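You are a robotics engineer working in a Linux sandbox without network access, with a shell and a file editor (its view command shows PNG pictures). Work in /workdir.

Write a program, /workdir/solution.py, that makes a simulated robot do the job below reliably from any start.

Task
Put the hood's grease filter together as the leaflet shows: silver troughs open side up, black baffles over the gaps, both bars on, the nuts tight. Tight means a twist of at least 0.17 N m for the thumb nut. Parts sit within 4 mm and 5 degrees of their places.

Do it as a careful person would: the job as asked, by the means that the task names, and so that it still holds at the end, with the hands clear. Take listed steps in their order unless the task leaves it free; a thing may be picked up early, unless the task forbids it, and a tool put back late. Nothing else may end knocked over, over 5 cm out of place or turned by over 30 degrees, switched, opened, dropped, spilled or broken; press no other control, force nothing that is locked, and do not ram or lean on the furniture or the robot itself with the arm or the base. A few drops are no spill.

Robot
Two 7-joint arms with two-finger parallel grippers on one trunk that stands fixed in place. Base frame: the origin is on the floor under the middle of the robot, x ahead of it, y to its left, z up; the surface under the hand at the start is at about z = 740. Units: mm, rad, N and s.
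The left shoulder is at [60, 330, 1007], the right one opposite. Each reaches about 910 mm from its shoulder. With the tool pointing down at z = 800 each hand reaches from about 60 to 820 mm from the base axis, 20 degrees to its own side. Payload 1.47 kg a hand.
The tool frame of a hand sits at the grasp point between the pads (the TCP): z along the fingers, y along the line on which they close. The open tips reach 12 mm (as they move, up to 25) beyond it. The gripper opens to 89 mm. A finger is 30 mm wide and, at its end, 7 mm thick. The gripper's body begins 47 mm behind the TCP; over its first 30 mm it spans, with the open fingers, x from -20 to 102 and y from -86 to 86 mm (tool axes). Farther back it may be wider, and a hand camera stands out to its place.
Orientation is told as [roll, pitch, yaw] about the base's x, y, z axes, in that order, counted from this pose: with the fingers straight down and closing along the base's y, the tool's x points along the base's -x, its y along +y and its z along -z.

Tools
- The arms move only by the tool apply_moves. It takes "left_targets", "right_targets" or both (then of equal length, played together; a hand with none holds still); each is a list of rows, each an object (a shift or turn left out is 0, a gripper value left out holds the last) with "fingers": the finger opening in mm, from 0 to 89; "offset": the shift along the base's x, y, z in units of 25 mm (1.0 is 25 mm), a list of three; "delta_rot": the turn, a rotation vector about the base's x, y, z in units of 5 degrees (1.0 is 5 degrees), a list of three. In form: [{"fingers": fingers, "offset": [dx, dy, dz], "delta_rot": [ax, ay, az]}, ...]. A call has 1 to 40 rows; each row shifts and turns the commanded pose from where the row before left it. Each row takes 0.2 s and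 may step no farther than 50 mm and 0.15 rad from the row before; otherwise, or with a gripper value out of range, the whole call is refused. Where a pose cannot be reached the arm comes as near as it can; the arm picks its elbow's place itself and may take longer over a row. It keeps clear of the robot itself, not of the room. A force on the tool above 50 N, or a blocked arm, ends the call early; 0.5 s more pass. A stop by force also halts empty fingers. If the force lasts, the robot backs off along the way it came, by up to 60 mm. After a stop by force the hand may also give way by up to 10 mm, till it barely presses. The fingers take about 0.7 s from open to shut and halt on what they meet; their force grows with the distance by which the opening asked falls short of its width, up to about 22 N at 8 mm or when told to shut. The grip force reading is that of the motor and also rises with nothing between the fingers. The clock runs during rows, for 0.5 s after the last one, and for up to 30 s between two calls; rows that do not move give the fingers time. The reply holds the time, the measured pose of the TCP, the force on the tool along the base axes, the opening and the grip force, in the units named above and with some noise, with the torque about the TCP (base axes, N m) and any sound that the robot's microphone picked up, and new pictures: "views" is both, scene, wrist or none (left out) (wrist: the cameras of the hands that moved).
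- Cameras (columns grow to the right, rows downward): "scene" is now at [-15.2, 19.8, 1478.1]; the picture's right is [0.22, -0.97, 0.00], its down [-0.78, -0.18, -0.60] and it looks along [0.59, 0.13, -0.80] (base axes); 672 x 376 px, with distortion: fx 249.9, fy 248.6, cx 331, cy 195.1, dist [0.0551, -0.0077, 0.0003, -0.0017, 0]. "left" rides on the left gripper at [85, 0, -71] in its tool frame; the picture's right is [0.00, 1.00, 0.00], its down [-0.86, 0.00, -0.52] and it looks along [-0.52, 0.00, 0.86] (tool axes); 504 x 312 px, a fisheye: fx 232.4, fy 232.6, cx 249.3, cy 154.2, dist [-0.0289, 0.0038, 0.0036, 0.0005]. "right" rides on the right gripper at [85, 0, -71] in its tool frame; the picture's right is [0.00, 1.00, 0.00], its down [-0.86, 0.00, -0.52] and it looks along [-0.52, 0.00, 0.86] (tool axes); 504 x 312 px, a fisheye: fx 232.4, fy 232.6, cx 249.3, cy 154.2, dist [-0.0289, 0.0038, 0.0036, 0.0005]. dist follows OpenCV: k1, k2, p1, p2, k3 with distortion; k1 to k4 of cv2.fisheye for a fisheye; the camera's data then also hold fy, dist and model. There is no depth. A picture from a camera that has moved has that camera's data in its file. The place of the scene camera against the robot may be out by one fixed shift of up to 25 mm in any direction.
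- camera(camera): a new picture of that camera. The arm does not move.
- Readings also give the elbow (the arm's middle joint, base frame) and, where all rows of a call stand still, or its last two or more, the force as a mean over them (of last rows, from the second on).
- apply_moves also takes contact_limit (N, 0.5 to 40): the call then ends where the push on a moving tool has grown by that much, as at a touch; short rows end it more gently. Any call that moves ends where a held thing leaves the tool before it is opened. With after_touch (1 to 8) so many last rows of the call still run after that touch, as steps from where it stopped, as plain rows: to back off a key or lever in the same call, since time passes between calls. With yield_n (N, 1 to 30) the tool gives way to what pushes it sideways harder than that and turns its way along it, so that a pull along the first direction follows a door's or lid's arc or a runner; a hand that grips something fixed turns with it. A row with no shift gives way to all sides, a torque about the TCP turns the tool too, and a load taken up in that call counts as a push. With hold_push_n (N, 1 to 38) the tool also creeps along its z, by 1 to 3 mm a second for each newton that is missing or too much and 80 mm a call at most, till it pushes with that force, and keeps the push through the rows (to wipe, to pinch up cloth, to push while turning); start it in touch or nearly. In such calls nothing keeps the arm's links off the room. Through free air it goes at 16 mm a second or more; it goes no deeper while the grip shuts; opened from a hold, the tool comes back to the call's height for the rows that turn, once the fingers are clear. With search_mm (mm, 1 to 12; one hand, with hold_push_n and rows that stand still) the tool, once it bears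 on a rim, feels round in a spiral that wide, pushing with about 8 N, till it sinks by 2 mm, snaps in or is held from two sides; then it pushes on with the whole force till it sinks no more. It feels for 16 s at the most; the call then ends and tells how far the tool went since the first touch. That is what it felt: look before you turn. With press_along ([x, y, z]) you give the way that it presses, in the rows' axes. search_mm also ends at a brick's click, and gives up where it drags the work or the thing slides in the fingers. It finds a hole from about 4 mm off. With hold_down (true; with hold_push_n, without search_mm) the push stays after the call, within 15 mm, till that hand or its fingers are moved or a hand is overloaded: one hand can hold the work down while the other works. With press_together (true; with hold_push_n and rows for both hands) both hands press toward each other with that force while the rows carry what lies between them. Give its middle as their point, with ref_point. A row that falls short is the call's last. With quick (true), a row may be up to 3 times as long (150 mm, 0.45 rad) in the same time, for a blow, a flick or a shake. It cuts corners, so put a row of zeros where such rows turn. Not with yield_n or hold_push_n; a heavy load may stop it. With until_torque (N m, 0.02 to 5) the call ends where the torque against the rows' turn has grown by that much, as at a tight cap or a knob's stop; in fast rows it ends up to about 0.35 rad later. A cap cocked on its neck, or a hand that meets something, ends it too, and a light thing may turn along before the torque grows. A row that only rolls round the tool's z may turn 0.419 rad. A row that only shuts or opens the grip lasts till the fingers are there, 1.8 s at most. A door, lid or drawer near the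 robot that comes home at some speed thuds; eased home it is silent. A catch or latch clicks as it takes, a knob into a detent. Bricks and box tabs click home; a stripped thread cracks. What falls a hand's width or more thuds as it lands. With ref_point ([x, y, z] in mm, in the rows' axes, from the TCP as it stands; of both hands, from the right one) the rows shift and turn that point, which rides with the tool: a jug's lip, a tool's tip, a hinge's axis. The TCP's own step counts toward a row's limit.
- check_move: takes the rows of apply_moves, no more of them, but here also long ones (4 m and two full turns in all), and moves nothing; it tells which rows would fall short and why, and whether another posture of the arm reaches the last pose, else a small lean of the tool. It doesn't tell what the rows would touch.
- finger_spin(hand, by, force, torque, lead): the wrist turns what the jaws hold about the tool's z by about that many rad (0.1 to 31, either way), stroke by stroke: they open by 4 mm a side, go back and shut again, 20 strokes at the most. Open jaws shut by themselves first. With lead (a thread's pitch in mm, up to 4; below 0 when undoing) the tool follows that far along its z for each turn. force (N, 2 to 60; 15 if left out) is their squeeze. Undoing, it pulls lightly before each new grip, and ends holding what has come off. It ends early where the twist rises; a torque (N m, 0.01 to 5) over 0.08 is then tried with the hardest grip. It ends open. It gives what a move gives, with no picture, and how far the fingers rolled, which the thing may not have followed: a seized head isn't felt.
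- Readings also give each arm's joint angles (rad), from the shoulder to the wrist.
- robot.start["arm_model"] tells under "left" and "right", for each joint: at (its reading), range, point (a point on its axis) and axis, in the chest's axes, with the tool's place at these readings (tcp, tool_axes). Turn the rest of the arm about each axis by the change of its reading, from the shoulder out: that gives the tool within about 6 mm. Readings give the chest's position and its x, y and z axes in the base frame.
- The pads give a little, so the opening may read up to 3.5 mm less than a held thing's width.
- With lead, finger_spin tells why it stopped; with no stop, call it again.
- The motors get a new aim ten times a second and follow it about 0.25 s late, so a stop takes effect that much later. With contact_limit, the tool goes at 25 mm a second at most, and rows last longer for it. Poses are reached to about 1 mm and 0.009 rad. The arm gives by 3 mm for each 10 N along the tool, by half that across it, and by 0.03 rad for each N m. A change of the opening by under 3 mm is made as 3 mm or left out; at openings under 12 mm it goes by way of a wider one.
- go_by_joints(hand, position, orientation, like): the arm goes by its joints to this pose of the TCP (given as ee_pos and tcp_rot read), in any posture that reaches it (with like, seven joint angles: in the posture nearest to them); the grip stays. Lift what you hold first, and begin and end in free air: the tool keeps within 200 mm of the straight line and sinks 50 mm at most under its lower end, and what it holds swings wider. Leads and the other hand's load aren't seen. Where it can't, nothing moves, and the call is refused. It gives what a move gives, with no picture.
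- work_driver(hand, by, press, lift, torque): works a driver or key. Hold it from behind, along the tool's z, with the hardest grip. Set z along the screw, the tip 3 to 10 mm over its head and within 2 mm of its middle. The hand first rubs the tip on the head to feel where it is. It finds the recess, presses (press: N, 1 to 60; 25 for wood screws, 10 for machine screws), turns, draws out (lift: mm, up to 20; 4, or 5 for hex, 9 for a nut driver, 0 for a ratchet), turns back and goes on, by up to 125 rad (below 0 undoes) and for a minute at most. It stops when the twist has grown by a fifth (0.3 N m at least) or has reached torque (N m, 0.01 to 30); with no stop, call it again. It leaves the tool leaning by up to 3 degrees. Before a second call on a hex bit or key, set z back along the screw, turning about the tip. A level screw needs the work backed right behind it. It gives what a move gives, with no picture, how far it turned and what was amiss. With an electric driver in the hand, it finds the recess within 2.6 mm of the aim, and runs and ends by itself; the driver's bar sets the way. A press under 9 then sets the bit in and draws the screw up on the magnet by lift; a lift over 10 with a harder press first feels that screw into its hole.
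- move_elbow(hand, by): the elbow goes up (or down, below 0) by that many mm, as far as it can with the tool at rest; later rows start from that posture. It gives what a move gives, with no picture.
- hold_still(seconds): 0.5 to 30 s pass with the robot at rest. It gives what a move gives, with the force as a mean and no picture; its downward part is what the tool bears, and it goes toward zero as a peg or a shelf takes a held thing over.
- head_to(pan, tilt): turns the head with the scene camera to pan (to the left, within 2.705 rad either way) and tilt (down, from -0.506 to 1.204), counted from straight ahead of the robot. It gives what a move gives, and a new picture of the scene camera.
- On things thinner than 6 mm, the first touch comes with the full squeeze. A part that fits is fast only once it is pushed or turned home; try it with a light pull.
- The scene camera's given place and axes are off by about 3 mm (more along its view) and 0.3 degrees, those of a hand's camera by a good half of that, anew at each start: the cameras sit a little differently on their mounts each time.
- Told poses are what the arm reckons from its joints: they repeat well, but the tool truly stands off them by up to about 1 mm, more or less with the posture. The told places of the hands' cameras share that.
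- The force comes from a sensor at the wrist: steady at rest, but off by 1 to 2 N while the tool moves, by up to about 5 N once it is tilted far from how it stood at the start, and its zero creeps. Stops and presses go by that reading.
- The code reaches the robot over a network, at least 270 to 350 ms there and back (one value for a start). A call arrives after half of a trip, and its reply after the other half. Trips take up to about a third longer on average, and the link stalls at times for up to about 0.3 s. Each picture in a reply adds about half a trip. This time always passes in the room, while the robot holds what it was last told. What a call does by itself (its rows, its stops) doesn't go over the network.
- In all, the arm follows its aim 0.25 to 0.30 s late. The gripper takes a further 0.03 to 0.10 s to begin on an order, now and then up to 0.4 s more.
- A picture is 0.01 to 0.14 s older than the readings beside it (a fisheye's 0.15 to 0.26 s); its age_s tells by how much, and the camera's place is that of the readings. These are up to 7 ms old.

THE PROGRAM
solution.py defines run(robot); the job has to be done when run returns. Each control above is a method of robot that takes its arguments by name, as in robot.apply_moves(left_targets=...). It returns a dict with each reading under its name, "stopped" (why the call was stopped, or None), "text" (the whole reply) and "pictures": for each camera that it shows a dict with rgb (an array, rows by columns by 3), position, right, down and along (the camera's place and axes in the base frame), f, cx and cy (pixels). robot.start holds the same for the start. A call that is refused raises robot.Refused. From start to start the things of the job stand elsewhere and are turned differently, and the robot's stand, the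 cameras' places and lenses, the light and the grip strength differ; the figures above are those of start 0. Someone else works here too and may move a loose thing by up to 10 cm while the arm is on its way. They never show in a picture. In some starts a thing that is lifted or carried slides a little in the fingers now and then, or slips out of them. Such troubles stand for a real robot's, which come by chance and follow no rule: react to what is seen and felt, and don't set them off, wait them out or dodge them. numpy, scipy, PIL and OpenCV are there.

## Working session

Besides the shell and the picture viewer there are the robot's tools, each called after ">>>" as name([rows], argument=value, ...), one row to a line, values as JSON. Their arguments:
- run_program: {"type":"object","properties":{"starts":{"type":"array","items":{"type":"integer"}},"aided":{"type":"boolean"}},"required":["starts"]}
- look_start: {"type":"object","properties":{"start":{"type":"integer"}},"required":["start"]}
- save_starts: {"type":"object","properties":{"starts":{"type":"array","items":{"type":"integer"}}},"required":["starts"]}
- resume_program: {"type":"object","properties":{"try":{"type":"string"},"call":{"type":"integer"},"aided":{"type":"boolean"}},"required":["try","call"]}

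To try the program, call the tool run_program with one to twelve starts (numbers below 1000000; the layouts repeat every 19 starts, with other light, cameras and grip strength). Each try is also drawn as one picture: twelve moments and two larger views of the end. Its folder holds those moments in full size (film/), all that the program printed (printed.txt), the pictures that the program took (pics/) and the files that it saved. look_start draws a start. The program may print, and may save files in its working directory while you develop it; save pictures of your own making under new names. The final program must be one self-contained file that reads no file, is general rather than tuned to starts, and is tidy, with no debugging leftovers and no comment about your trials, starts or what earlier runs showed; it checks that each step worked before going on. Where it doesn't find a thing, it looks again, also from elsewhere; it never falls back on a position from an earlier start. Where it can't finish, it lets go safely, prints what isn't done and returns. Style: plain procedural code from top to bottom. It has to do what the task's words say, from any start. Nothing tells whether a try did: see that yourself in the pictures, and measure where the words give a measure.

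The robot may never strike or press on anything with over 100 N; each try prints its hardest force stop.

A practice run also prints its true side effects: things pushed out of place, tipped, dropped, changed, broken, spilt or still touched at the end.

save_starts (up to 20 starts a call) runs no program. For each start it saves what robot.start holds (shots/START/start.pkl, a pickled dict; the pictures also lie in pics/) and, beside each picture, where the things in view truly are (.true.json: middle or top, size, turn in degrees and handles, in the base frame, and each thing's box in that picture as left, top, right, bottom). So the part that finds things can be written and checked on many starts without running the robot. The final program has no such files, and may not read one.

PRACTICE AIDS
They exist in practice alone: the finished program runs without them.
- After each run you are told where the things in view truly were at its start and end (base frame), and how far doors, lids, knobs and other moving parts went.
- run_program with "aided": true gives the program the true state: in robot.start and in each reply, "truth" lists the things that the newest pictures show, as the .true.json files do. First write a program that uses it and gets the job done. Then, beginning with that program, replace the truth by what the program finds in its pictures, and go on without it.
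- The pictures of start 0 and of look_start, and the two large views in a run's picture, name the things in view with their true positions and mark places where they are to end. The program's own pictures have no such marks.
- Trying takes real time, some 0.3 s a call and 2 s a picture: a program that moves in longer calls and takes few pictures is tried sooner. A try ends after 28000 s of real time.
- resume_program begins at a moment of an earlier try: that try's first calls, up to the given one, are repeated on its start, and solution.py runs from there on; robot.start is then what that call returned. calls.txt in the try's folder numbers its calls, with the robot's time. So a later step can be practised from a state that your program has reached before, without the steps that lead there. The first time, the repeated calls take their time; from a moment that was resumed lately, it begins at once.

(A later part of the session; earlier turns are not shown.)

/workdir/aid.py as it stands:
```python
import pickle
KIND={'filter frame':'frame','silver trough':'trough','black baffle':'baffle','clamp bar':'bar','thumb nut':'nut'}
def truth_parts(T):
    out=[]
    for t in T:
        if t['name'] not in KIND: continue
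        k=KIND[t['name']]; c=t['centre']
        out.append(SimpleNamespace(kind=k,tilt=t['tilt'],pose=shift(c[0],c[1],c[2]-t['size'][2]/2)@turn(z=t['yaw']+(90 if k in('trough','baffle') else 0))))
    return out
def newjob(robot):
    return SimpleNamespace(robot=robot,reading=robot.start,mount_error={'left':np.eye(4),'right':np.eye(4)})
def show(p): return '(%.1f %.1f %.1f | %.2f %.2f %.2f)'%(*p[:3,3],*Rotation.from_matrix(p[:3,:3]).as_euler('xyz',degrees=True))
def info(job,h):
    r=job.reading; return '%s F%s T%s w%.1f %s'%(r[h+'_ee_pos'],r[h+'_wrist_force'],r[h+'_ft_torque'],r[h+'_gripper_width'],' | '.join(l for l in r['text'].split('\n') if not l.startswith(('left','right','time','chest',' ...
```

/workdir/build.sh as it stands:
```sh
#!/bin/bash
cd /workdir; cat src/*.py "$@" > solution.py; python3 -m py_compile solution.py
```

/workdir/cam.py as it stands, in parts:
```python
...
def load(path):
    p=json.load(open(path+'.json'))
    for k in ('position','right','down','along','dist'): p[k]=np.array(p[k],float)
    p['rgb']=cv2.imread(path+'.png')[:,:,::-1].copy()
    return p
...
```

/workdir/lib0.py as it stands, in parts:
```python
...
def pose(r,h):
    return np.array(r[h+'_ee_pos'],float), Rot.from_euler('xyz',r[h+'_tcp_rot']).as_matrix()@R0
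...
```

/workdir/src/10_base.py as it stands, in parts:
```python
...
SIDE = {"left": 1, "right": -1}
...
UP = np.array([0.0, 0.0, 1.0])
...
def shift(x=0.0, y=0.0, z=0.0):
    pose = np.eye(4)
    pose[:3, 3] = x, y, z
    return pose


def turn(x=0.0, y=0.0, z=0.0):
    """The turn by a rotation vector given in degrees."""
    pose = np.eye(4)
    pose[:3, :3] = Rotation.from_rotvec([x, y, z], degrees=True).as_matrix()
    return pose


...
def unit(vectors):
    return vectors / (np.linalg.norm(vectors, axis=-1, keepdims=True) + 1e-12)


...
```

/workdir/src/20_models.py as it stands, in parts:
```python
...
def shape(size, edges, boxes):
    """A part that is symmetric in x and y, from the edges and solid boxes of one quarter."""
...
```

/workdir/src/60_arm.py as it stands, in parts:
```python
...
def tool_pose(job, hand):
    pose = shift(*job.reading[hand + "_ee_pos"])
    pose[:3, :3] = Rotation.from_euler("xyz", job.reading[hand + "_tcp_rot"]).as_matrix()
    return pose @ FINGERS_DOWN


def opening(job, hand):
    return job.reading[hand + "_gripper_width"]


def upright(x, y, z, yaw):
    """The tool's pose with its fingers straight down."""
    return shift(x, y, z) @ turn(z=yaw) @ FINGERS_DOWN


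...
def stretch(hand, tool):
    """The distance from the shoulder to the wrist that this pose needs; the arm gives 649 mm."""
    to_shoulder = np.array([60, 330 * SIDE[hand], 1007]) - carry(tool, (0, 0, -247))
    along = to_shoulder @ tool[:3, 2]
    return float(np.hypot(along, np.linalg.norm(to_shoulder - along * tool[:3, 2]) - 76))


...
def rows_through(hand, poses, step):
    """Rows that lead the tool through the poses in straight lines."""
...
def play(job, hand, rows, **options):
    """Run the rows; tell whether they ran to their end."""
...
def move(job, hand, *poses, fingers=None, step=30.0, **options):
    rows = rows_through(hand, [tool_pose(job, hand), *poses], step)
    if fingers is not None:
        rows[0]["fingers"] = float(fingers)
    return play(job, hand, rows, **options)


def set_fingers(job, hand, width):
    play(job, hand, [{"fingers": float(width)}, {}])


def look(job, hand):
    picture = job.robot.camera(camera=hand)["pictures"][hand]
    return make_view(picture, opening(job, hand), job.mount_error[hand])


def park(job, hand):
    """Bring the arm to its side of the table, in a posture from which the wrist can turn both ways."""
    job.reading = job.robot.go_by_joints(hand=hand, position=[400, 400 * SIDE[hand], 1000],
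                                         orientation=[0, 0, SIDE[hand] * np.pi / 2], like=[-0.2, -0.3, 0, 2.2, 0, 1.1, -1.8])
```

View /workdir/tmp/m.png

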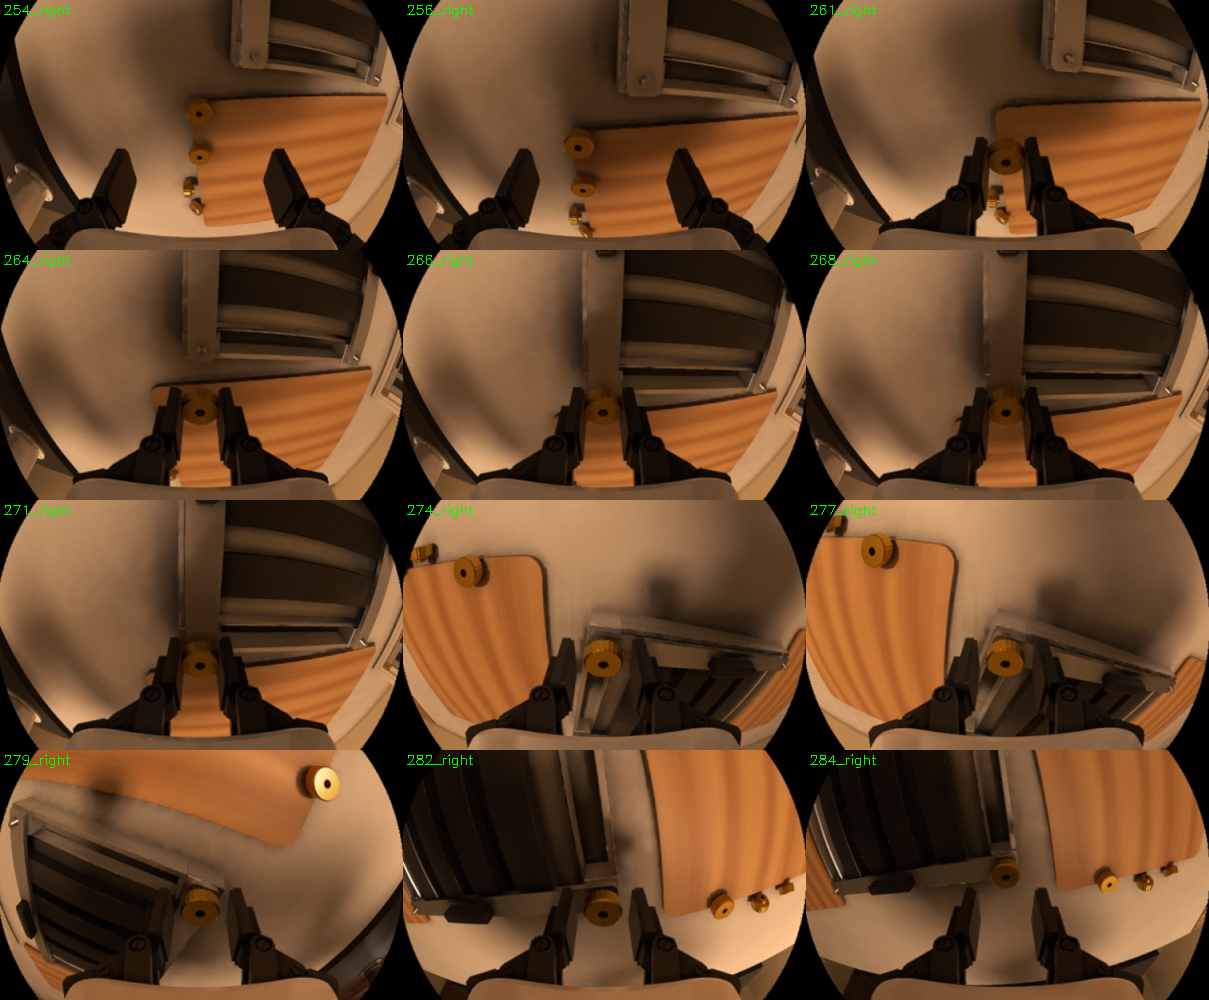

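```bash
cd /workdir && cat > exp7.py <<'EOF'
def run(robot):
    job=newjob(robot); h='right'
    job.mount_error,done=pickle.load(open('/workdir/runs/010_start6/state.pkl','rb'))
    play(job,h,[{}])
    for dx,dy in ((0,3.5),(0,2.5),(0,1.5),(2,0),(-2,0),(0,-2.5),(0,-1.5),(0,0)):
        t=upright(505+dx,-84.7+dy,813,-90)
        v=look(job,h); play(job,h,rows_through(h,[v.tool,t],20)); v=look(job,h); a=v.tool[:3,3]
        play(job,h,[{'offset':[0,0,-1/25]}]*12,contact_limit=2); v=look(job,h); print(dx,dy,a.round(1),v.tool[:3,3].round(1),job.reading['right_wrist_force'])
        play(job,h,[{'offset':[0,0,-1/25]},{},{}]); v=look(job,h); print('    ',v.tool[:3,3].round(1),job.reading['right_wrist_force'])
        if (dx,dy)!=(0,0): print(play(job,h,[{'offset':[0,0,2/25]}]*4,contact_limit=3))
    for k in range(3):
        play(job,h,[{'delta_rot':[0,0,-1.5]}]*6+[{},{}],hold_push_n=3); v=look(job,h); print('turn',v.tool[:3,3].round(1),info(job,h))
    print(play(job,h,[{'offset':[0,0,1/25]}]*6,contact_limit=4)); v=look(job,h); print('pull',v.tool[:3,3].round(1),info(job,h))
EOF
./build.sh aid.py exp7.py
```

```text
(no output)
```

>>> resume_program(try="011_start6", call=228, aided=true)

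```text
start 6: the program ran to its end; ended at 421 s after 72 calls; force stops 0; side effects: filter nut0 is still touched; picture: runs/012_start6/film.png
truly, at the start (base frame, mm): filter frame middle [591.0, 38.0, 759.0], turned -91.0 degrees; silver trough middle [488.0, 308.0, 756.0], turned 3.0 degrees; silver trough middle [548.0, 311.0, 756.0], turned 3.0 degrees; silver trough middle [608.0, 314.0, 756.0], turned 3.0 degrees; silver trough middle [667.0, 317.0, 756.0], turned 3.0 degrees; silver trough middle [727.0, 320.0, 756.0], turned 3.0 degrees; black baffle middle [551.0, -235.0, 755.0], turned 5.0 degrees; black baffle middle [611.0, -230.0, 755.0], turned 5.0 degrees; black baffle middle [671.0, -225.0, 755.0], turned 5.0 degrees; black baffle middle [731.0, -221.0, 755.0], turned 5.0 degrees; clamp bar middle [606.0, 452.0, 759.0], turned 3.0 degrees; clamp bar middle [627.0, -367.0, 759.0], turned 5.0 degrees; thumb nut middle [460.0, -143.0, 755.0], turned -66.0 degrees; thumb nut middle [460.0, -199.0, 755.0], turned -37.0 degrees; thumb nut middle [445.0, -270.0, 752.0], turned 92.0 degrees; thumb nut middle [456.0, -323.0, 751.0], turned 84.0 degrees
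truly, at the end (base frame, mm): filter frame middle [590.0, 38.0, 759.0], turned -91.0 degrees; silver trough middle [591.0, 134.0, 752.0], turned 89.0 degrees; silver trough middle [591.0, 86.0, 752.0], turned 89.0 degrees; silver trough middle [591.0, 38.0, 752.0], turned 89.0 degrees; silver trough middle [590.0, -10.0, 752.0], turned 89.0 degrees; silver trough middle [588.0, -58.0, 752.0], turned 89.0 degrees; black baffle middle [589.0, -35.0, 757.0], turned -91.0 degrees; black baffle middle [590.0, 13.0, 757.0], turned -91.0 degrees; black baffle middle [591.0, 60.0, 757.0], turned -91.0 degrees; black baffle middle [592.0, 110.0, 757.0], turned -91.0 degrees; clamp bar middle [505.0, 38.0, 775.0], turned -91.0 degrees; clamp bar middle [675.0, 36.0, 775.0], turned 89.0 degrees; thumb nut middle [506.0, -85.0, 790.0], turned 158.0 degrees; thumb nut middle [460.0, -199.0, 755.0], turned -37.0 degrees; thumb nut middle [445.0, -270.0, 752.0], turned 92.0 degrees; thumb nut middle [456.0, -323.0, 751.0], turned 84.0 degrees
0 3.5 [504.8 -81.9 812.9] [505.1 -81.7 808. ] [0.3, 0.1, 0.6]
     [505.1 -81.7 807.9] [-0.5, -0.6, 2.9]
True
0 2.5 [505.7 -81.7 812.9] [505.5 -81.6 808.2] [0.3, 0.1, 0.4]
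     [505.5 -81.7 808.2] [-0.2, -0.2, 2.9]
True
0 1.5 [504.5 -82.5 812.5] [504.6 -83.3 808.1] [0.3, 0.2, 0.9]
     [504.5 -83.3 808.1] [-0.5, -0.2, 2.9]
True
2 0 [507.5 -85.2 813.9] [507.4 -84.8 808.3] [0.3, -0.1, 0.6]
     [507.5 -84.7 808.3] [-0.3, -0.4, 3.0]
True
-2 0 [503.1 -84.4 813.8] [503.3 -84.3 808.1] [0.3, -0.1, 0.4]
     [503.5 -84.2 808. ] [0.0, -0.2, 2.6]
True
0 -2.5 [505.9 -87.  812.9] [505.6 -87.1 808.4] [0.2, -0.1, 0.0]
     [505.7 -87.1 808.3] [-0.4, -0.5, 2.5]
True
0 -1.5 [505.2 -85.9 813. ] [505.  -85.9 805.2] [0.3, 0.3, 0.3]
     [505.  -86.  805.1] [0.2, -0.1, 0.2]
False
0 0 [505.3 -84.9 813. ] [504.9 -84.6 808. ] [0.3, -0.2, 0.1]
     [505.  -84.7 808. ] [-0.6, -0.7, 2.7]
turn [505. -85. 808.] [504.5, -84.8, 807.8] F[-0.2, -0.5, 2.9] T[-0.01, 0.05, 0.01] w24.8 
turn [505.6 -85.5 808.2] [505.2, -85.1, 807.9] F[0.3, -0.6, 2.7] T[-0.01, 0.01, 0.01] w24.8 
turn [505.2 -85.6 808.2] [504.9, -85.1, 808.0] F[0.0, -0.7, 3.0] T[0.01, 0.03, 0.01] w24.8 
True
pull [504.8 -84.8 812.9] [504.3, -84.4, 812.5] F[0.1, -0.1, -0.4] T[0.02, 0.02, 0.0] w24.8
```

```bash
cd /workdir && cat > exp7.py <<'EOF'
def run(robot):
    job=newjob(robot); h='right'
    job.mount_error,done=pickle.load(open('/workdir/runs/010_start6/state.pkl','rb'))
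    play(job,h,[{}]); v=look(job,h); out=[]
    for dx,dy in [(0,d) for d in np.arange(-2,2.1,0.4)]+[(d,0) for d in np.arange(-2,2.1,0.4)]:
        t=upright(505.2+dx,-86+dy,810,-90)
        play(job,h,rows_through(h,[v.tool,t],20)); v=look(job,h); a=v.tool[:3,3]
        play(job,h,[{'offset':[0,0,-1/25]}]*9,contact_limit=2); v=look(job,h); f=job.reading['right_wrist_force']; b=v.tool[:3,3]
        ok=play(job,h,[{'offset':[0,0,(811-b[2])/5/25]}]*5+[{},{}]); v=look(job,h)
        print(a[:2].round(1),b.round(1),f,'up',v.tool[2,3].round(1),job.reading['right_wrist_force'][2])
EOF
./build.sh aid.py exp7.py
```

```text
(no output)
```

>>> resume_program(try="011_start6", call=228, aided=true)

```text
start 6: the program ran to its end; ended at 485 s after 134 calls; force stops 0; side effects: filter nut0 is still touched; picture: runs/013_start6/film.png
truly, at the start (base frame, mm): filter frame middle [591.0, 38.0, 759.0], turned -91.0 degrees; silver trough middle [488.0, 308.0, 756.0], turned 3.0 degrees; silver trough middle [548.0, 311.0, 756.0], turned 3.0 degrees; silver trough middle [608.0, 314.0, 756.0], turned 3.0 degrees; silver trough middle [667.0, 317.0, 756.0], turned 3.0 degrees; silver trough middle [727.0, 320.0, 756.0], turned 3.0 degrees; black baffle middle [551.0, -235.0, 755.0], turned 5.0 degrees; black baffle middle [611.0, -230.0, 755.0], turned 5.0 degrees; black baffle middle [671.0, -225.0, 755.0], turned 5.0 degrees; black baffle middle [731.0, -221.0, 755.0], turned 5.0 degrees; clamp bar middle [606.0, 452.0, 759.0], turned 3.0 degrees; clamp bar middle [627.0, -367.0, 759.0], turned 5.0 degrees; thumb nut middle [460.0, -143.0, 755.0], turned -66.0 degrees; thumb nut middle [460.0, -199.0, 755.0], turned -37.0 degrees; thumb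 nut middle [445.0, -270.0, 752.0], turned 92.0 degrees; thumb nut middle [456.0, -323.0, 751.0], turned 84.0 degrees
truly, at the end (base frame, mm): filter frame middle [590.0, 38.0, 759.0], turned -91.0 degrees; silver trough middle [591.0, 134.0, 752.0], turned 89.0 degrees; silver trough middle [591.0, 86.0, 752.0], turned 89.0 degrees; silver trough middle [591.0, 38.0, 752.0], turned 89.0 degrees; silver trough middle [590.0, -10.0, 752.0], turned 89.0 degrees; silver trough middle [588.0, -58.0, 752.0], turned 89.0 degrees; black baffle middle [589.0, -35.0, 757.0], turned -91.0 degrees; black baffle middle [590.0, 13.0, 757.0], turned -91.0 degrees; black baffle middle [591.0, 60.0, 757.0], turned -91.0 degrees; black baffle middle [592.0, 110.0, 757.0], turned -91.0 degrees; clamp bar middle [505.0, 38.0, 775.0], turned -91.0 degrees; clamp bar middle [675.0, 36.0, 775.0], turned 89.0 degrees; thumb nut middle [507.0, -84.0, 788.0], turned -68.0 degrees; thumb nut middle [460.0, -199.0, 755.0], turned -37.0 degrees; thumb nut middle [445.0, -270.0, 752.0], turned 92.0 degrees; thumb nut middle [456.0, -323.0, 751.0], turned 84.0 degrees
[505.1 -88.3] [505.2 -88.1 808.1] [0.4, 0.0, 0.3] up 810.8 -0.3
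[505.3 -87.2] [505.3 -86.9 808.3] [0.0, 0.1, 0.2] up 810.9 -0.3
[505.2 -87.6] [505.4 -87.2 808.3] [0.4, 0.1, 0.4] up 810.9 -0.1
[505.4 -86.2] [505.6 -85.9 807.4] [0.2, 0.0, -0.1] up 811.2 -0.2
[505.5 -86.2] [505.5 -85.9 807.4] [-1.6, -1.1, -0.3] up 810.8 -0.2
[505.3 -86.1] [504.7 -86.  805.2] [0.7, 0.4, 0.3] up 811.3 -0.2
[504.7 -86. ] [504.8 -85.3 808.3] [0.2, -0.2, 0.4] up 811.0 -0.4
[504.9 -85. ] [505.2 -85.1 808.2] [0.4, 0.0, 0.3] up 810.8 -0.4
[505.  -85.3] [505.1 -85.  808.1] [0.2, 0.1, 0.3] up 810.9 -0.3
[505.1 -84.1] [505.1 -84.2 808.3] [0.4, -0.3, 0.2] up 810.9 -0.4
[505.1 -84.2] [505.3 -84.2 808.4] [0.3, 0.0, 0.4] up 810.9 -0.3
[503.5 -86.3] [503.3 -85.8 805.1] [-0.1, 0.0, -0.8] up 811.9 -0.4
[503.5 -85.9] [503.  -85.9 805.2] [-0.4, -0.2, -0.8] up 811.1 -0.4
[503.5 -85.9] [503.8 -85.7 807.3] [-0.4, -0.2, -0.3] up 811.2 -0.4
[504.2 -86.4] [504.1 -86.2 807.7] [-0.1, -0.1, 0.1] up 811.6 -0.2
[505.1 -85.8] [505.2 -85.9 808.4] [0.0, -0.3, 0.5] up 810.9 -0.5
[505.1 -85.9] [504.7 -85.9 808.1] [0.3, 0.0, 0.3] up 810.8 -0.2
[504.8 -86. ] [505.7 -85.7 808.2] [0.1, -0.3, 0.3] up 810.9 -0.2
[505.8 -86.5] [506.  -86.1 808.2] [0.2, -0.2, 0.5] up 810.8 -0.2
[506.  -86.4] [506.3 -85.9 808.3] [0.1, 0.1, 0.5] up 810.8 -0.3
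[507.4 -86.2] [507.4 -85.9 808.2] [0.3, -0.1, 0.7] up 810.8 -0.2
[507.2 -85.9] [507.1 -85.8 808.1] [0.4, -0.1, 0.3] up 810.6 -0.4
```

```bash
cd /workdir && cat > exp7.py <<'EOF'
def spiral(pitch,step,radius):
    pts=[np.zeros(2)]; a=0.0
    while pitch*a/(2*np.pi)<radius:
        a+=step/max(pitch*a/(2*np.pi),step)
        pts.append(pitch*a/(2*np.pi)*np.array([np.cos(a),np.sin(a)]))
    return np.array(pts)
def run(robot):
    job=newjob(robot); h='right'
    job.mount_error,done=pickle.load(open('/workdir/runs/010_start6/state.pkl','rb'))
    play(job,h,[{}]); v=look(job,h); c=np.array([504.5,-86.1])
    for mode,dx,dy in [('own',1.2,0.3),('own',-1.5,1.5),('own',0,-2.5),('own',3,0),('sm',1.2,0.3),('sm',-1.5,1.5),('sm',0,-2.5)]:
        t=upright(c[0]+dx,c[1]+dy,810.5,-90)
        play(job,h,rows_through(h,[v.tool,t],20))
        play(job,h,[{'offset':[0,0,-1/25]}]*9,contact_limit=2); v=look(job,h); t0=job.reading['time']; print(mode,c.round(1),v.tool[:3,3].round(1),end=' ')
        z0=tool_pose(job,h)[2,3]
        if mode=='own':
            S=np.diff(spiral(0.8,0.6,4),axis=0)
            for k in range(0,len(S),8):
                play(job,h,[{'offset':[x/25,y/25,0]} for x,y in S[k:k+8]],hold_push_n=3)
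                print('%.1f'%(tool_pose(job,h)[2,3]-z0),end=' ')
                if tool_pose(job,h)[2,3]<z0-2: break
        else:
            play(job,h,[{}]*3,hold_push_n=6,search_mm=4)
        print(info(job,h),'%.1f s'%(job.reading['time']-t0)); v=look(job,h); b=v.tool[:3,3]; c=b[:2]
        ok=play(job,h,[{'offset':[0,0,(811-b[2])/5/25]}]*5+[{},{}]); v=look(job,h)
EOF
./build.sh aid.py exp7.py
```

```text
(no output)
```

>>> resume_program(try="011_start6", call=228, aided=true)

```text
start 6: the program ran to its end; ended at 535 s after 87 calls; force stops 0; side effects: filter nut0 is still touched; picture: runs/014_start6/film.png
truly, at the start (base frame, mm): filter frame middle [591.0, 38.0, 759.0], turned -91.0 degrees; silver trough middle [488.0, 308.0, 756.0], turned 3.0 degrees; silver trough middle [548.0, 311.0, 756.0], turned 3.0 degrees; silver trough middle [608.0, 314.0, 756.0], turned 3.0 degrees; silver trough middle [667.0, 317.0, 756.0], turned 3.0 degrees; silver trough middle [727.0, 320.0, 756.0], turned 3.0 degrees; black baffle middle [551.0, -235.0, 755.0], turned 5.0 degrees; black baffle middle [611.0, -230.0, 755.0], turned 5.0 degrees; black baffle middle [671.0, -225.0, 755.0], turned 5.0 degrees; black baffle middle [731.0, -221.0, 755.0], turned 5.0 degrees; clamp bar middle [606.0, 452.0, 759.0], turned 3.0 degrees; clamp bar middle [627.0, -367.0, 759.0], turned 5.0 degrees; thumb nut middle [460.0, -143.0, 755.0], turned -66.0 degrees; thumb nut middle [460.0, -199.0, 755.0], turned -37.0 degrees; thumb nut middle [445.0, -270.0, 752.0], turned 92.0 degrees; thumb nut middle [456.0, -323.0, 751.0], turned 84.0 degrees
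truly, at the end (base frame, mm): filter frame middle [585.0, 53.0, 759.0], turned -97.0 degrees; silver trough middle [595.0, 149.0, 752.0], turned 83.0 degrees; silver trough middle [590.0, 101.0, 752.0], turned 83.0 degrees; silver trough middle [586.0, 53.0, 752.0], turned 84.0 degrees; silver trough middle [580.0, 6.0, 752.0], turned 83.0 degrees; silver trough middle [575.0, -42.0, 752.0], turned 84.0 degrees; black baffle middle [577.0, -19.0, 757.0], turned -96.0 degrees; black baffle middle [583.0, 28.0, 757.0], turned -97.0 degrees; black baffle middle [587.0, 75.0, 757.0], turned -97.0 degrees; black baffle middle [594.0, 124.0, 757.0], turned -97.0 degrees; clamp bar middle [500.0, 64.0, 775.0], turned -97.0 degrees; clamp bar middle [670.0, 43.0, 775.0], turned 84.0 degrees; thumb nut middle [516.0, -80.0, 787.0], turned -68.0 degrees; thumb nut middle [460.0, -199.0, 755.0], turned -37.0 degrees; thumb nut middle [445.0, -270.0, 752.0], turned 92.0 degrees; thumb nut middle [456.0, -323.0, 751.0], turned 84.0 degrees
own [504.5 -86.1] [505.6 -85.7 807.7] -1.5 -1.5 -1.5 -1.5 -1.5 -1.7 -1.4 -1.6 -1.6 -1.5 -1.5 -1.5 -1.5 -1.5 [506.6, -85.7, 804.8] F[-4.7, -2.4, 3.6] T[-0.01, 0.16, 0.0] w24.8  33.7 s
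own [507.  -85.9] [505.6 -84.  808.1] 0.0 -2.0 -2.9 [505.4, -85.3, 804.8] F[0.9, -4.5, 1.1] T[-0.06, 0.13, 0.02] w24.8  7.8 s
own [505.8 -85.7] [505.2 -88.2 808. ] 0.1 -0.2 -0.1 -0.1 0.0 0.0 0.0 -0.3 -3.5 [508.9, -88.7, 804.3] F[3.0, -2.6, 0.7] T[-0.03, -0.03, 0.0] w24.8  22.4 s
own [509.4 -88.8] [512.3 -89.2 804.1] 0.0 0.0 -0.3 0.0 -0.5 0.0 0.1 -0.4 -0.3 0.2 0.2 -0.9 -0.6 -0.2 [515.6, -88.8, 803.3] F[-0.2, -1.3, 3.7] T[0.03, 0.07, 0.03] w24.8  33.6 s
sm [515.8 -88.5] [517.1 -87.5 803.7] [522.9, -85.8, 794.7] F[0.1, -0.5, 1.4] T[0.03, -0.01, 0.01] w24.8 the right tool went since the first touch: [6.1, 1.6, -8.6] | stopped in row 3 (right hand): it sank and bears again, or is held from two sides; the commanded pose is now the measured one 9.6 s
sm [523.3 -86.2] [521.5 -83.9 802.6] [518.1, -84.7, 794.5] F[3.6, -2.0, 6.2] T[-0.02, 0.05, 0.03] w24.8 the right tool went since the first touch: [-4.5, -0.6, -0.7] 18.9 s
sm [518.5 -84.9] [518.8 -87.6 801.7] [516.1, -82.6, 791.7] F[-1.2, -2.5, 6.1] T[0.01, 0.09, 0.02] w24.4 the right tool went since the first touch: [-2.8, 4.2, -2.4] 18.5 s
```

```bash
cd /workdir && cat > crop.py <<'EOF'
import sys,cv2,numpy as np
# crop.py out x0 y0 x1 y1 scale cols files
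out=sys.argv[1]; x0,y0,x1,y1=map(int,sys.argv[2:6]); s=float(sys.argv[6]); cols=int(sys.argv[7]); ims=[]
for f in sys.argv[8:]:
    im=cv2.imread(f)[y0:y1,x0:x1].astype(float); im=(255*np.clip(im/np.percentile(im,99),0,1)**0.7).astype(np.uint8)
    im=cv2.resize(im,None,fx=s,fy=s,interpolation=cv2.INTER_CUBIC); cv2.putText(im,f.split('/')[-1][:3],(3,14),0,0.45,(0,255,0),1); ims.append(im)
H,W=ims[0].shape[:2]; M=np.zeros(((len(ims)+cols-1)//cols*H,cols*W,3),np.uint8)
for k,i in enumerate(ims): M[k//cols*H:k//cols*H+H,k%cols*W:k%cols*W+W]=i
cv2.imwrite(out,M)
EOF
python3 crop.py tmp/m.png 205 140 295 235 2.6 5 $(ls runs/014_start6/pics/*right.png | tail -22 | head -15)
```

```text
(no output)
```

View /workdir/tmp/m.png

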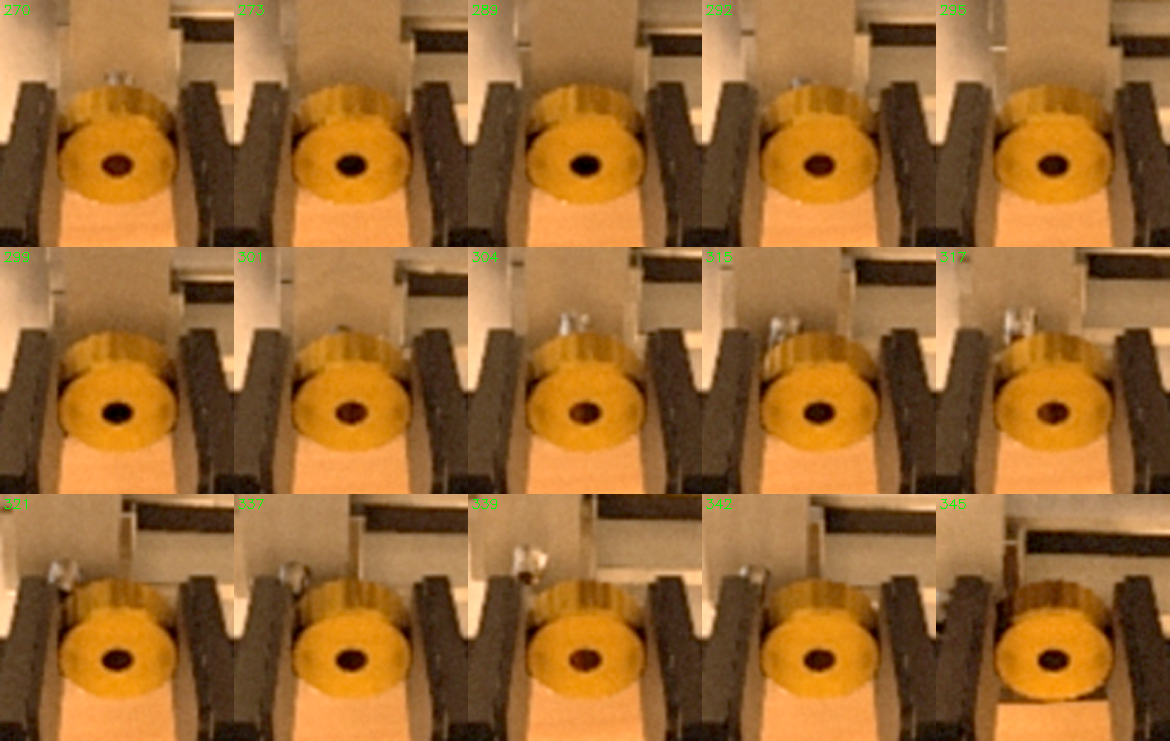

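```bash
cd /workdir && cat > exp7.py <<'EOF'
def hexgrid(pitch,radius):
    P=np.array([(pitch*(i+j/2),pitch*j*0.866) for i in range(-6,7) for j in range(-6,7)])
    P=P[np.argsort(np.hypot(*P.T)+0.01*np.arctan2(*P.T))]
    return P[np.hypot(*P.T)<=radius]
def step(x=0,y=0,z=0): return {'offset':[x/25,y/25,z/25]}
def run(robot):
    job=newjob(robot); h='right'
    play(job,h,[{}]); v=look(job,h); c=np.array([505.0,-84.8])
    at=np.array([3.0,0])
    play(job,h,rows_through(h,[v.tool,upright(*c+at,811,-90)],20))
    play(job,h,[step(z=-1)]*9,contact_limit=2); print(info(job,h)[:70]); depth=0
    for p in hexgrid(0.9,2.8):
        play(job,h,[step(z=1+depth),step(*p-at),{},step(z=-1.5),step(z=-1.5),{},{},{}]); at=p; depth=2
        f=job.reading[h+'_wrist_force']; print(p.round(1),f,job.reading[h+'_ee_pos'])
        if f[2]<3: break
    play(job,h,[step(z=-1),step(z=-1.2),{},{},{}]); print('deeper',info(job,h)); look(job,h)
    for k in range(5):
        job.reading=robot.finger_spin(hand=h,by=31,force=15,torque=0.22,lead=1.0); print('spin',info(job,h),job.reading[h+'_joint angles'][6])
        if job.reading['stopped'] or 'stopped' in job.reading['text']: break
    print(job.reading['stopped']); print(job.reading['text'][-300:])
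    look(job,h); set_fingers(job,h,0); play(job,h,[{}]*3); print(info(job,h))
    for k in range(10):
        play(job,h,[{'delta_rot':[0,0,-0.4]},{},{},{}]); print(job.reading[h+'_tcp_rot'][2],job.reading[h+'_ft_torque'],job.reading[h+'_wrist_force'])
    look(job,h); set_fingers(job,h,38)
    move(job,h,shift(z=45)@tool_pose(job,h),step=15); v=look(job,h)
EOF
./build.sh aid.py exp7.py
```

```text
(no output)
```

>>> resume_program(try="011_start6", call=228, aided=true)

```text
start 6: the program ran to its end; ended at 523 s after 27 calls; force stops 0; side effects: none; picture: runs/015_start6/film.png
truly, at the start (base frame, mm): filter frame middle [591.0, 38.0, 759.0], turned -91.0 degrees; silver trough middle [488.0, 308.0, 756.0], turned 3.0 degrees; silver trough middle [548.0, 311.0, 756.0], turned 3.0 degrees; silver trough middle [608.0, 314.0, 756.0], turned 3.0 degrees; silver trough middle [667.0, 317.0, 756.0], turned 3.0 degrees; silver trough middle [727.0, 320.0, 756.0], turned 3.0 degrees; black baffle middle [551.0, -235.0, 755.0], turned 5.0 degrees; black baffle middle [611.0, -230.0, 755.0], turned 5.0 degrees; black baffle middle [671.0, -225.0, 755.0], turned 5.0 degrees; black baffle middle [731.0, -221.0, 755.0], turned 5.0 degrees; clamp bar middle [606.0, 452.0, 759.0], turned 3.0 degrees; clamp bar middle [627.0, -367.0, 759.0], turned 5.0 degrees; thumb nut middle [460.0, -143.0, 755.0], turned -66.0 degrees; thumb nut middle [460.0, -199.0, 755.0], turned -37.0 degrees; thumb nut middle [445.0, -270.0, 752.0], turned 92.0 degrees; thumb nut middle [456.0, -323.0, 751.0], turned 84.0 degrees
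truly, at the end (base frame, mm): filter frame middle [591.0, 38.0, 759.0], turned -91.0 degrees; silver trough middle [592.0, 134.0, 752.0], turned 90.0 degrees; silver trough middle [592.0, 86.0, 752.0], turned 90.0 degrees; silver trough middle [592.0, 39.0, 752.0], turned 89.0 degrees; silver trough middle [591.0, -9.0, 752.0], turned 89.0 degrees; silver trough middle [590.0, -57.0, 752.0], turned 89.0 degrees; black baffle middle [591.0, -34.0, 757.0], turned -91.0 degrees; black baffle middle [592.0, 14.0, 757.0], turned -91.0 degrees; black baffle middle [592.0, 61.0, 757.0], turned -90.0 degrees; black baffle middle [593.0, 110.0, 757.0], turned -91.0 degrees; clamp bar middle [507.0, 39.0, 775.0], turned -91.0 degrees; clamp bar middle [677.0, 37.0, 775.0], turned 90.0 degrees; thumb nut middle [505.0, -84.0, 777.0], turned -95.0 degrees; thumb nut middle [460.0, -199.0, 755.0], turned -37.0 degrees; thumb nut middle [445.0, -270.0, 752.0], turned 92.0 degrees; thumb nut middle [456.0, -323.0, 751.0], turned 84.0 degrees
[507.6, -84.6, 807.6] F[0.3, -0.2, 0.4] T[0.02, 0.05, 0.01] w24.8 stop
[0. 0.] [0.1, 0.0, -0.1] [504.5, -85.2, 805.8]
deeper [504.6, -85.3, 804.7] F[-1.7, -1.1, 3.2] T[-0.01, 0.08, 0.0] w24.8 
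spin [504.2, -84.2, 801.9] F[0.0, -0.1, 0.0] T[0.01, 0.01, 0.0] w37.6 fingers rolled: 20.071 | strokes: 7 3.058
spin [504.7, -84.3, 799.8] F[0.1, -0.1, 0.3] T[0.02, 0.03, 0.01] w37.6 fingers rolled: 15.708 | strokes: 6 3.06
spin [504.0, -83.8, 799.3] F[0.3, -0.2, 0.1] T[0.03, 0.04, 0.0] w37.6 fingers rolled: 1.902 | strokes: 3 | stopped: the twist at the wrist rose to the torque asked for 1.26
the twist at the wrist rose to the torque asked for
0.377, -0.188, 2.079, 0.12, 0.7, 1.26]
right_elbow: [186.8, -239.0, 1260.0]
chest position: [0.1, -0.0, 1007.0]
chest axes: [[1.0, 0.0, 0.0], [0.0, 1.0, 0.0], [0.0, 0.0, 1.0]]
head pan, tilt: [0.058, 0.899]
fingers rolled: 1.902
strokes: 3
stopped: the twist at the wrist rose to the torque asked for
[504.0, -83.8, 799.3] F[1.6, 0.6, 0.2] T[-0.01, -0.08, 0.06] w23.9 
2.272 [0.03, 0.01, 0.18] [1.6, 0.7, 0.2]
2.239 [-0.03, 0.15, 0.22] [1.3, 0.4, 0.1]
2.201 [-0.02, 0.16, 0.26] [0.8, 0.3, 0.1]
2.168 [0.13, -0.12, 0.16] [0.5, 0.0, 0.1]
2.133 [-0.05, 0.14, 0.24] [-0.6, 0.0, 1.1]
2.093 [0.12, 0.01, 0.15] [1.7, 0.8, 0.0]
2.061 [0.06, 0.12, 0.14] [1.5, 0.4, 0.1]
2.025 [-0.01, 0.11, 0.17] [-1.1, -0.3, 1.8]
1.991 [-0.06, 0.11, 0.17] [-0.7, -1.0, 1.8]
1.953 [0.11, 0.0, 0.11] [1.7, 0.8, 0.2]
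```

```bash
cd /workdir && tail -28 runs/015_start6/calls.txt | tr '\n' ';'; cat > exp7.py <<'EOF'
def run(robot):
    job=newjob(robot); h='right'
    def nut():
        T=robot.camera(camera=h)['truth']; return [(t['centre'],t['yaw']) for t in T if t['name']=='thumb nut' and t['centre'][2]>765]
    print(nut())
    for tq in (0.22,0.25,0.3,0.5):
        job.reading=robot.finger_spin(hand=h,by=6,force=15,torque=tq,lead=1.0); print(tq,info(job,h)[60:],nut())
EOF
./build.sh aid.py exp7.py
```

```text
228 343.8 s camera;229 344.9 s apply_moves;230 345.2 s camera;231 346.4 s apply_moves;232 348.3 s apply_moves;233 350.7 s apply_moves;234 352.5 s apply_moves;235 352.8 s camera;236 415.7 s finger_spin;237 475.3 s finger_spin;238 499.1 s finger_spin;239 499.4 s camera;240 501.4 s apply_moves;241 502.8 s apply_moves;242 504.5 s apply_moves;243 506.1 s apply_moves;244 507.8 s apply_moves;245 509.4 s apply_moves;246 511.1 s apply_moves;247 512.7 s apply_moves;248 514.3 s apply_moves;249 516.0 s apply_moves;250 517.7 s apply_moves;251 519.3 s apply_moves;252 519.6 s camera;253 521.2 s apply_moves;254 522.8 s apply_moves;255 523.1 s camera;
```

>>> resume_program(try="015_start6", call=238, aided=true)

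```text
start 6: the program ran to its end; ended at 582 s after 9 calls; force stops 0; side effects: none; picture: runs/016_start6/film.png
truly, at the start (base frame, mm): filter frame middle [591.0, 38.0, 759.0], turned -91.0 degrees; silver trough middle [488.0, 308.0, 756.0], turned 3.0 degrees; silver trough middle [548.0, 311.0, 756.0], turned 3.0 degrees; silver trough middle [608.0, 314.0, 756.0], turned 3.0 degrees; silver trough middle [667.0, 317.0, 756.0], turned 3.0 degrees; silver trough middle [727.0, 320.0, 756.0], turned 3.0 degrees; black baffle middle [551.0, -235.0, 755.0], turned 5.0 degrees; black baffle middle [611.0, -230.0, 755.0], turned 5.0 degrees; black baffle middle [671.0, -225.0, 755.0], turned 5.0 degrees; black baffle middle [731.0, -221.0, 755.0], turned 5.0 degrees; clamp bar middle [606.0, 452.0, 759.0], turned 3.0 degrees; clamp bar middle [627.0, -367.0, 759.0], turned 5.0 degrees; thumb nut middle [460.0, -143.0, 755.0], turned -66.0 degrees; thumb nut middle [460.0, -199.0, 755.0], turned -37.0 degrees; thumb nut middle [445.0, -270.0, 752.0], turned 92.0 degrees; thumb nut middle [456.0, -323.0, 751.0], turned 84.0 degrees
truly, at the end (base frame, mm): filter frame middle [591.0, 39.0, 759.0], turned -91.0 degrees; silver trough middle [592.0, 135.0, 752.0], turned 89.0 degrees; silver trough middle [592.0, 86.0, 752.0], turned 89.0 degrees; silver trough middle [592.0, 39.0, 752.0], turned 89.0 degrees; silver trough middle [591.0, -9.0, 752.0], turned 89.0 degrees; silver trough middle [589.0, -57.0, 752.0], turned 89.0 degrees; black baffle middle [590.0, -34.0, 757.0], turned -91.0 degrees; black baffle middle [592.0, 14.0, 757.0], turned -91.0 degrees; black baffle middle [592.0, 61.0, 757.0], turned -91.0 degrees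; black baffle middle [593.0, 111.0, 757.0], turned -91.0 degrees; clamp bar middle [506.0, 39.0, 775.0], turned -91.0 degrees; clamp bar middle [677.0, 37.0, 775.0], turned 89.0 degrees; thumb nut middle [505.0, -83.0, 777.0], turned -96.0 degrees; thumb nut middle [460.0, -199.0, 755.0], turned -37.0 degrees; thumb nut middle [445.0, -270.0, 752.0], turned 92.0 degrees; thumb nut middle [456.0, -323.0, 751.0], turned 84.0 degrees
[([505.0, -84.0, 777.0], -92.0)]
0.22 37.6 fingers rolled: 0.017 | strokes: 2 | stopped: the twist at the wrist rose to the torque asked for [([505.0, -84.0, 777.0], -93.0)]
0.25 37.6 fingers rolled: 0.017 | strokes: 2 | stopped: the twist at the wrist rose to the torque asked for [([505.0, -84.0, 777.0], -93.0)]
0.3 w37.6 fingers rolled: 0.995 | strokes: 2 | stopped: the twist at the wrist rose to the torque asked for [([505.0, -84.0, 777.0], -94.0)]
0.5 w36.8 fingers rolled: 6.004 | strokes: 6 [([505.0, -83.0, 777.0], -96.0)]
```

```bash
cd /workdir
cat > exp8.py <<'EOF'
def leaned(hand,tool,pivot,limit=630):
    out=unit(np.r_[pivot[:2]-(60,330*SIDE[hand]),0])
    for lean in range(0,50,2):
        t=shift(*pivot)@turn(*np.cross(out,UP)*lean)@shift(*-pivot)@tool
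        if stretch(hand,t)<=limit: break
    return t
def run(robot):
    job=newjob(robot); parts=truth_parts(robot.start['truth']); D={'truth':robot.start['truth'],'survey':[],'cal':[],'nuts':[]}
    frame=[p for p in parts if p.kind=='frame'][0]
    def snap(h):
        r=robot.camera(camera=h); D['truth_end']=r['truth']; return (h,r['pictures'][h],opening(job,h),r['truth'])
    park(job,'left'); park(job,'right')
    for h in ('left','right'):
        s=SIDE[h]
        for x,y in ((520,480),(680,390),(520,260),(680,130),(520,0)):
            move(job,h,upright(x,y*s,950,90*s)); D['survey'].append(snap(h))
        for yaw in (60,150,240):
            move(job,h,leaned(h,upright(min(frame.pose[0,3],620),frame.pose[1,3],850,s*yaw),frame.pose[:3,3])); D['cal'].append(snap(h))
        if h=='left': park(job,h)
    move(job,h,shift(z=60)@tool_pose(job,h))
    for n in [p for p in parts if p.kind=='nut']:
        c=n.pose[:3,3]+(0,0,7); V=[]
        for yaw in ((50,150,250) if c[0]<650 else (45,90,120)):
            move(job,h,leaned(h,upright(c[0],c[1],c[2]+85,s*yaw)@shift(-15,0,0),c)); V.append(snap(h))
        D['nuts'].append((c,n.tilt,V))
    pickle.dump(D,open('data.pkl','wb'))
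EOF
./build.sh aid.py exp8.py
```

```text
(no output)
```

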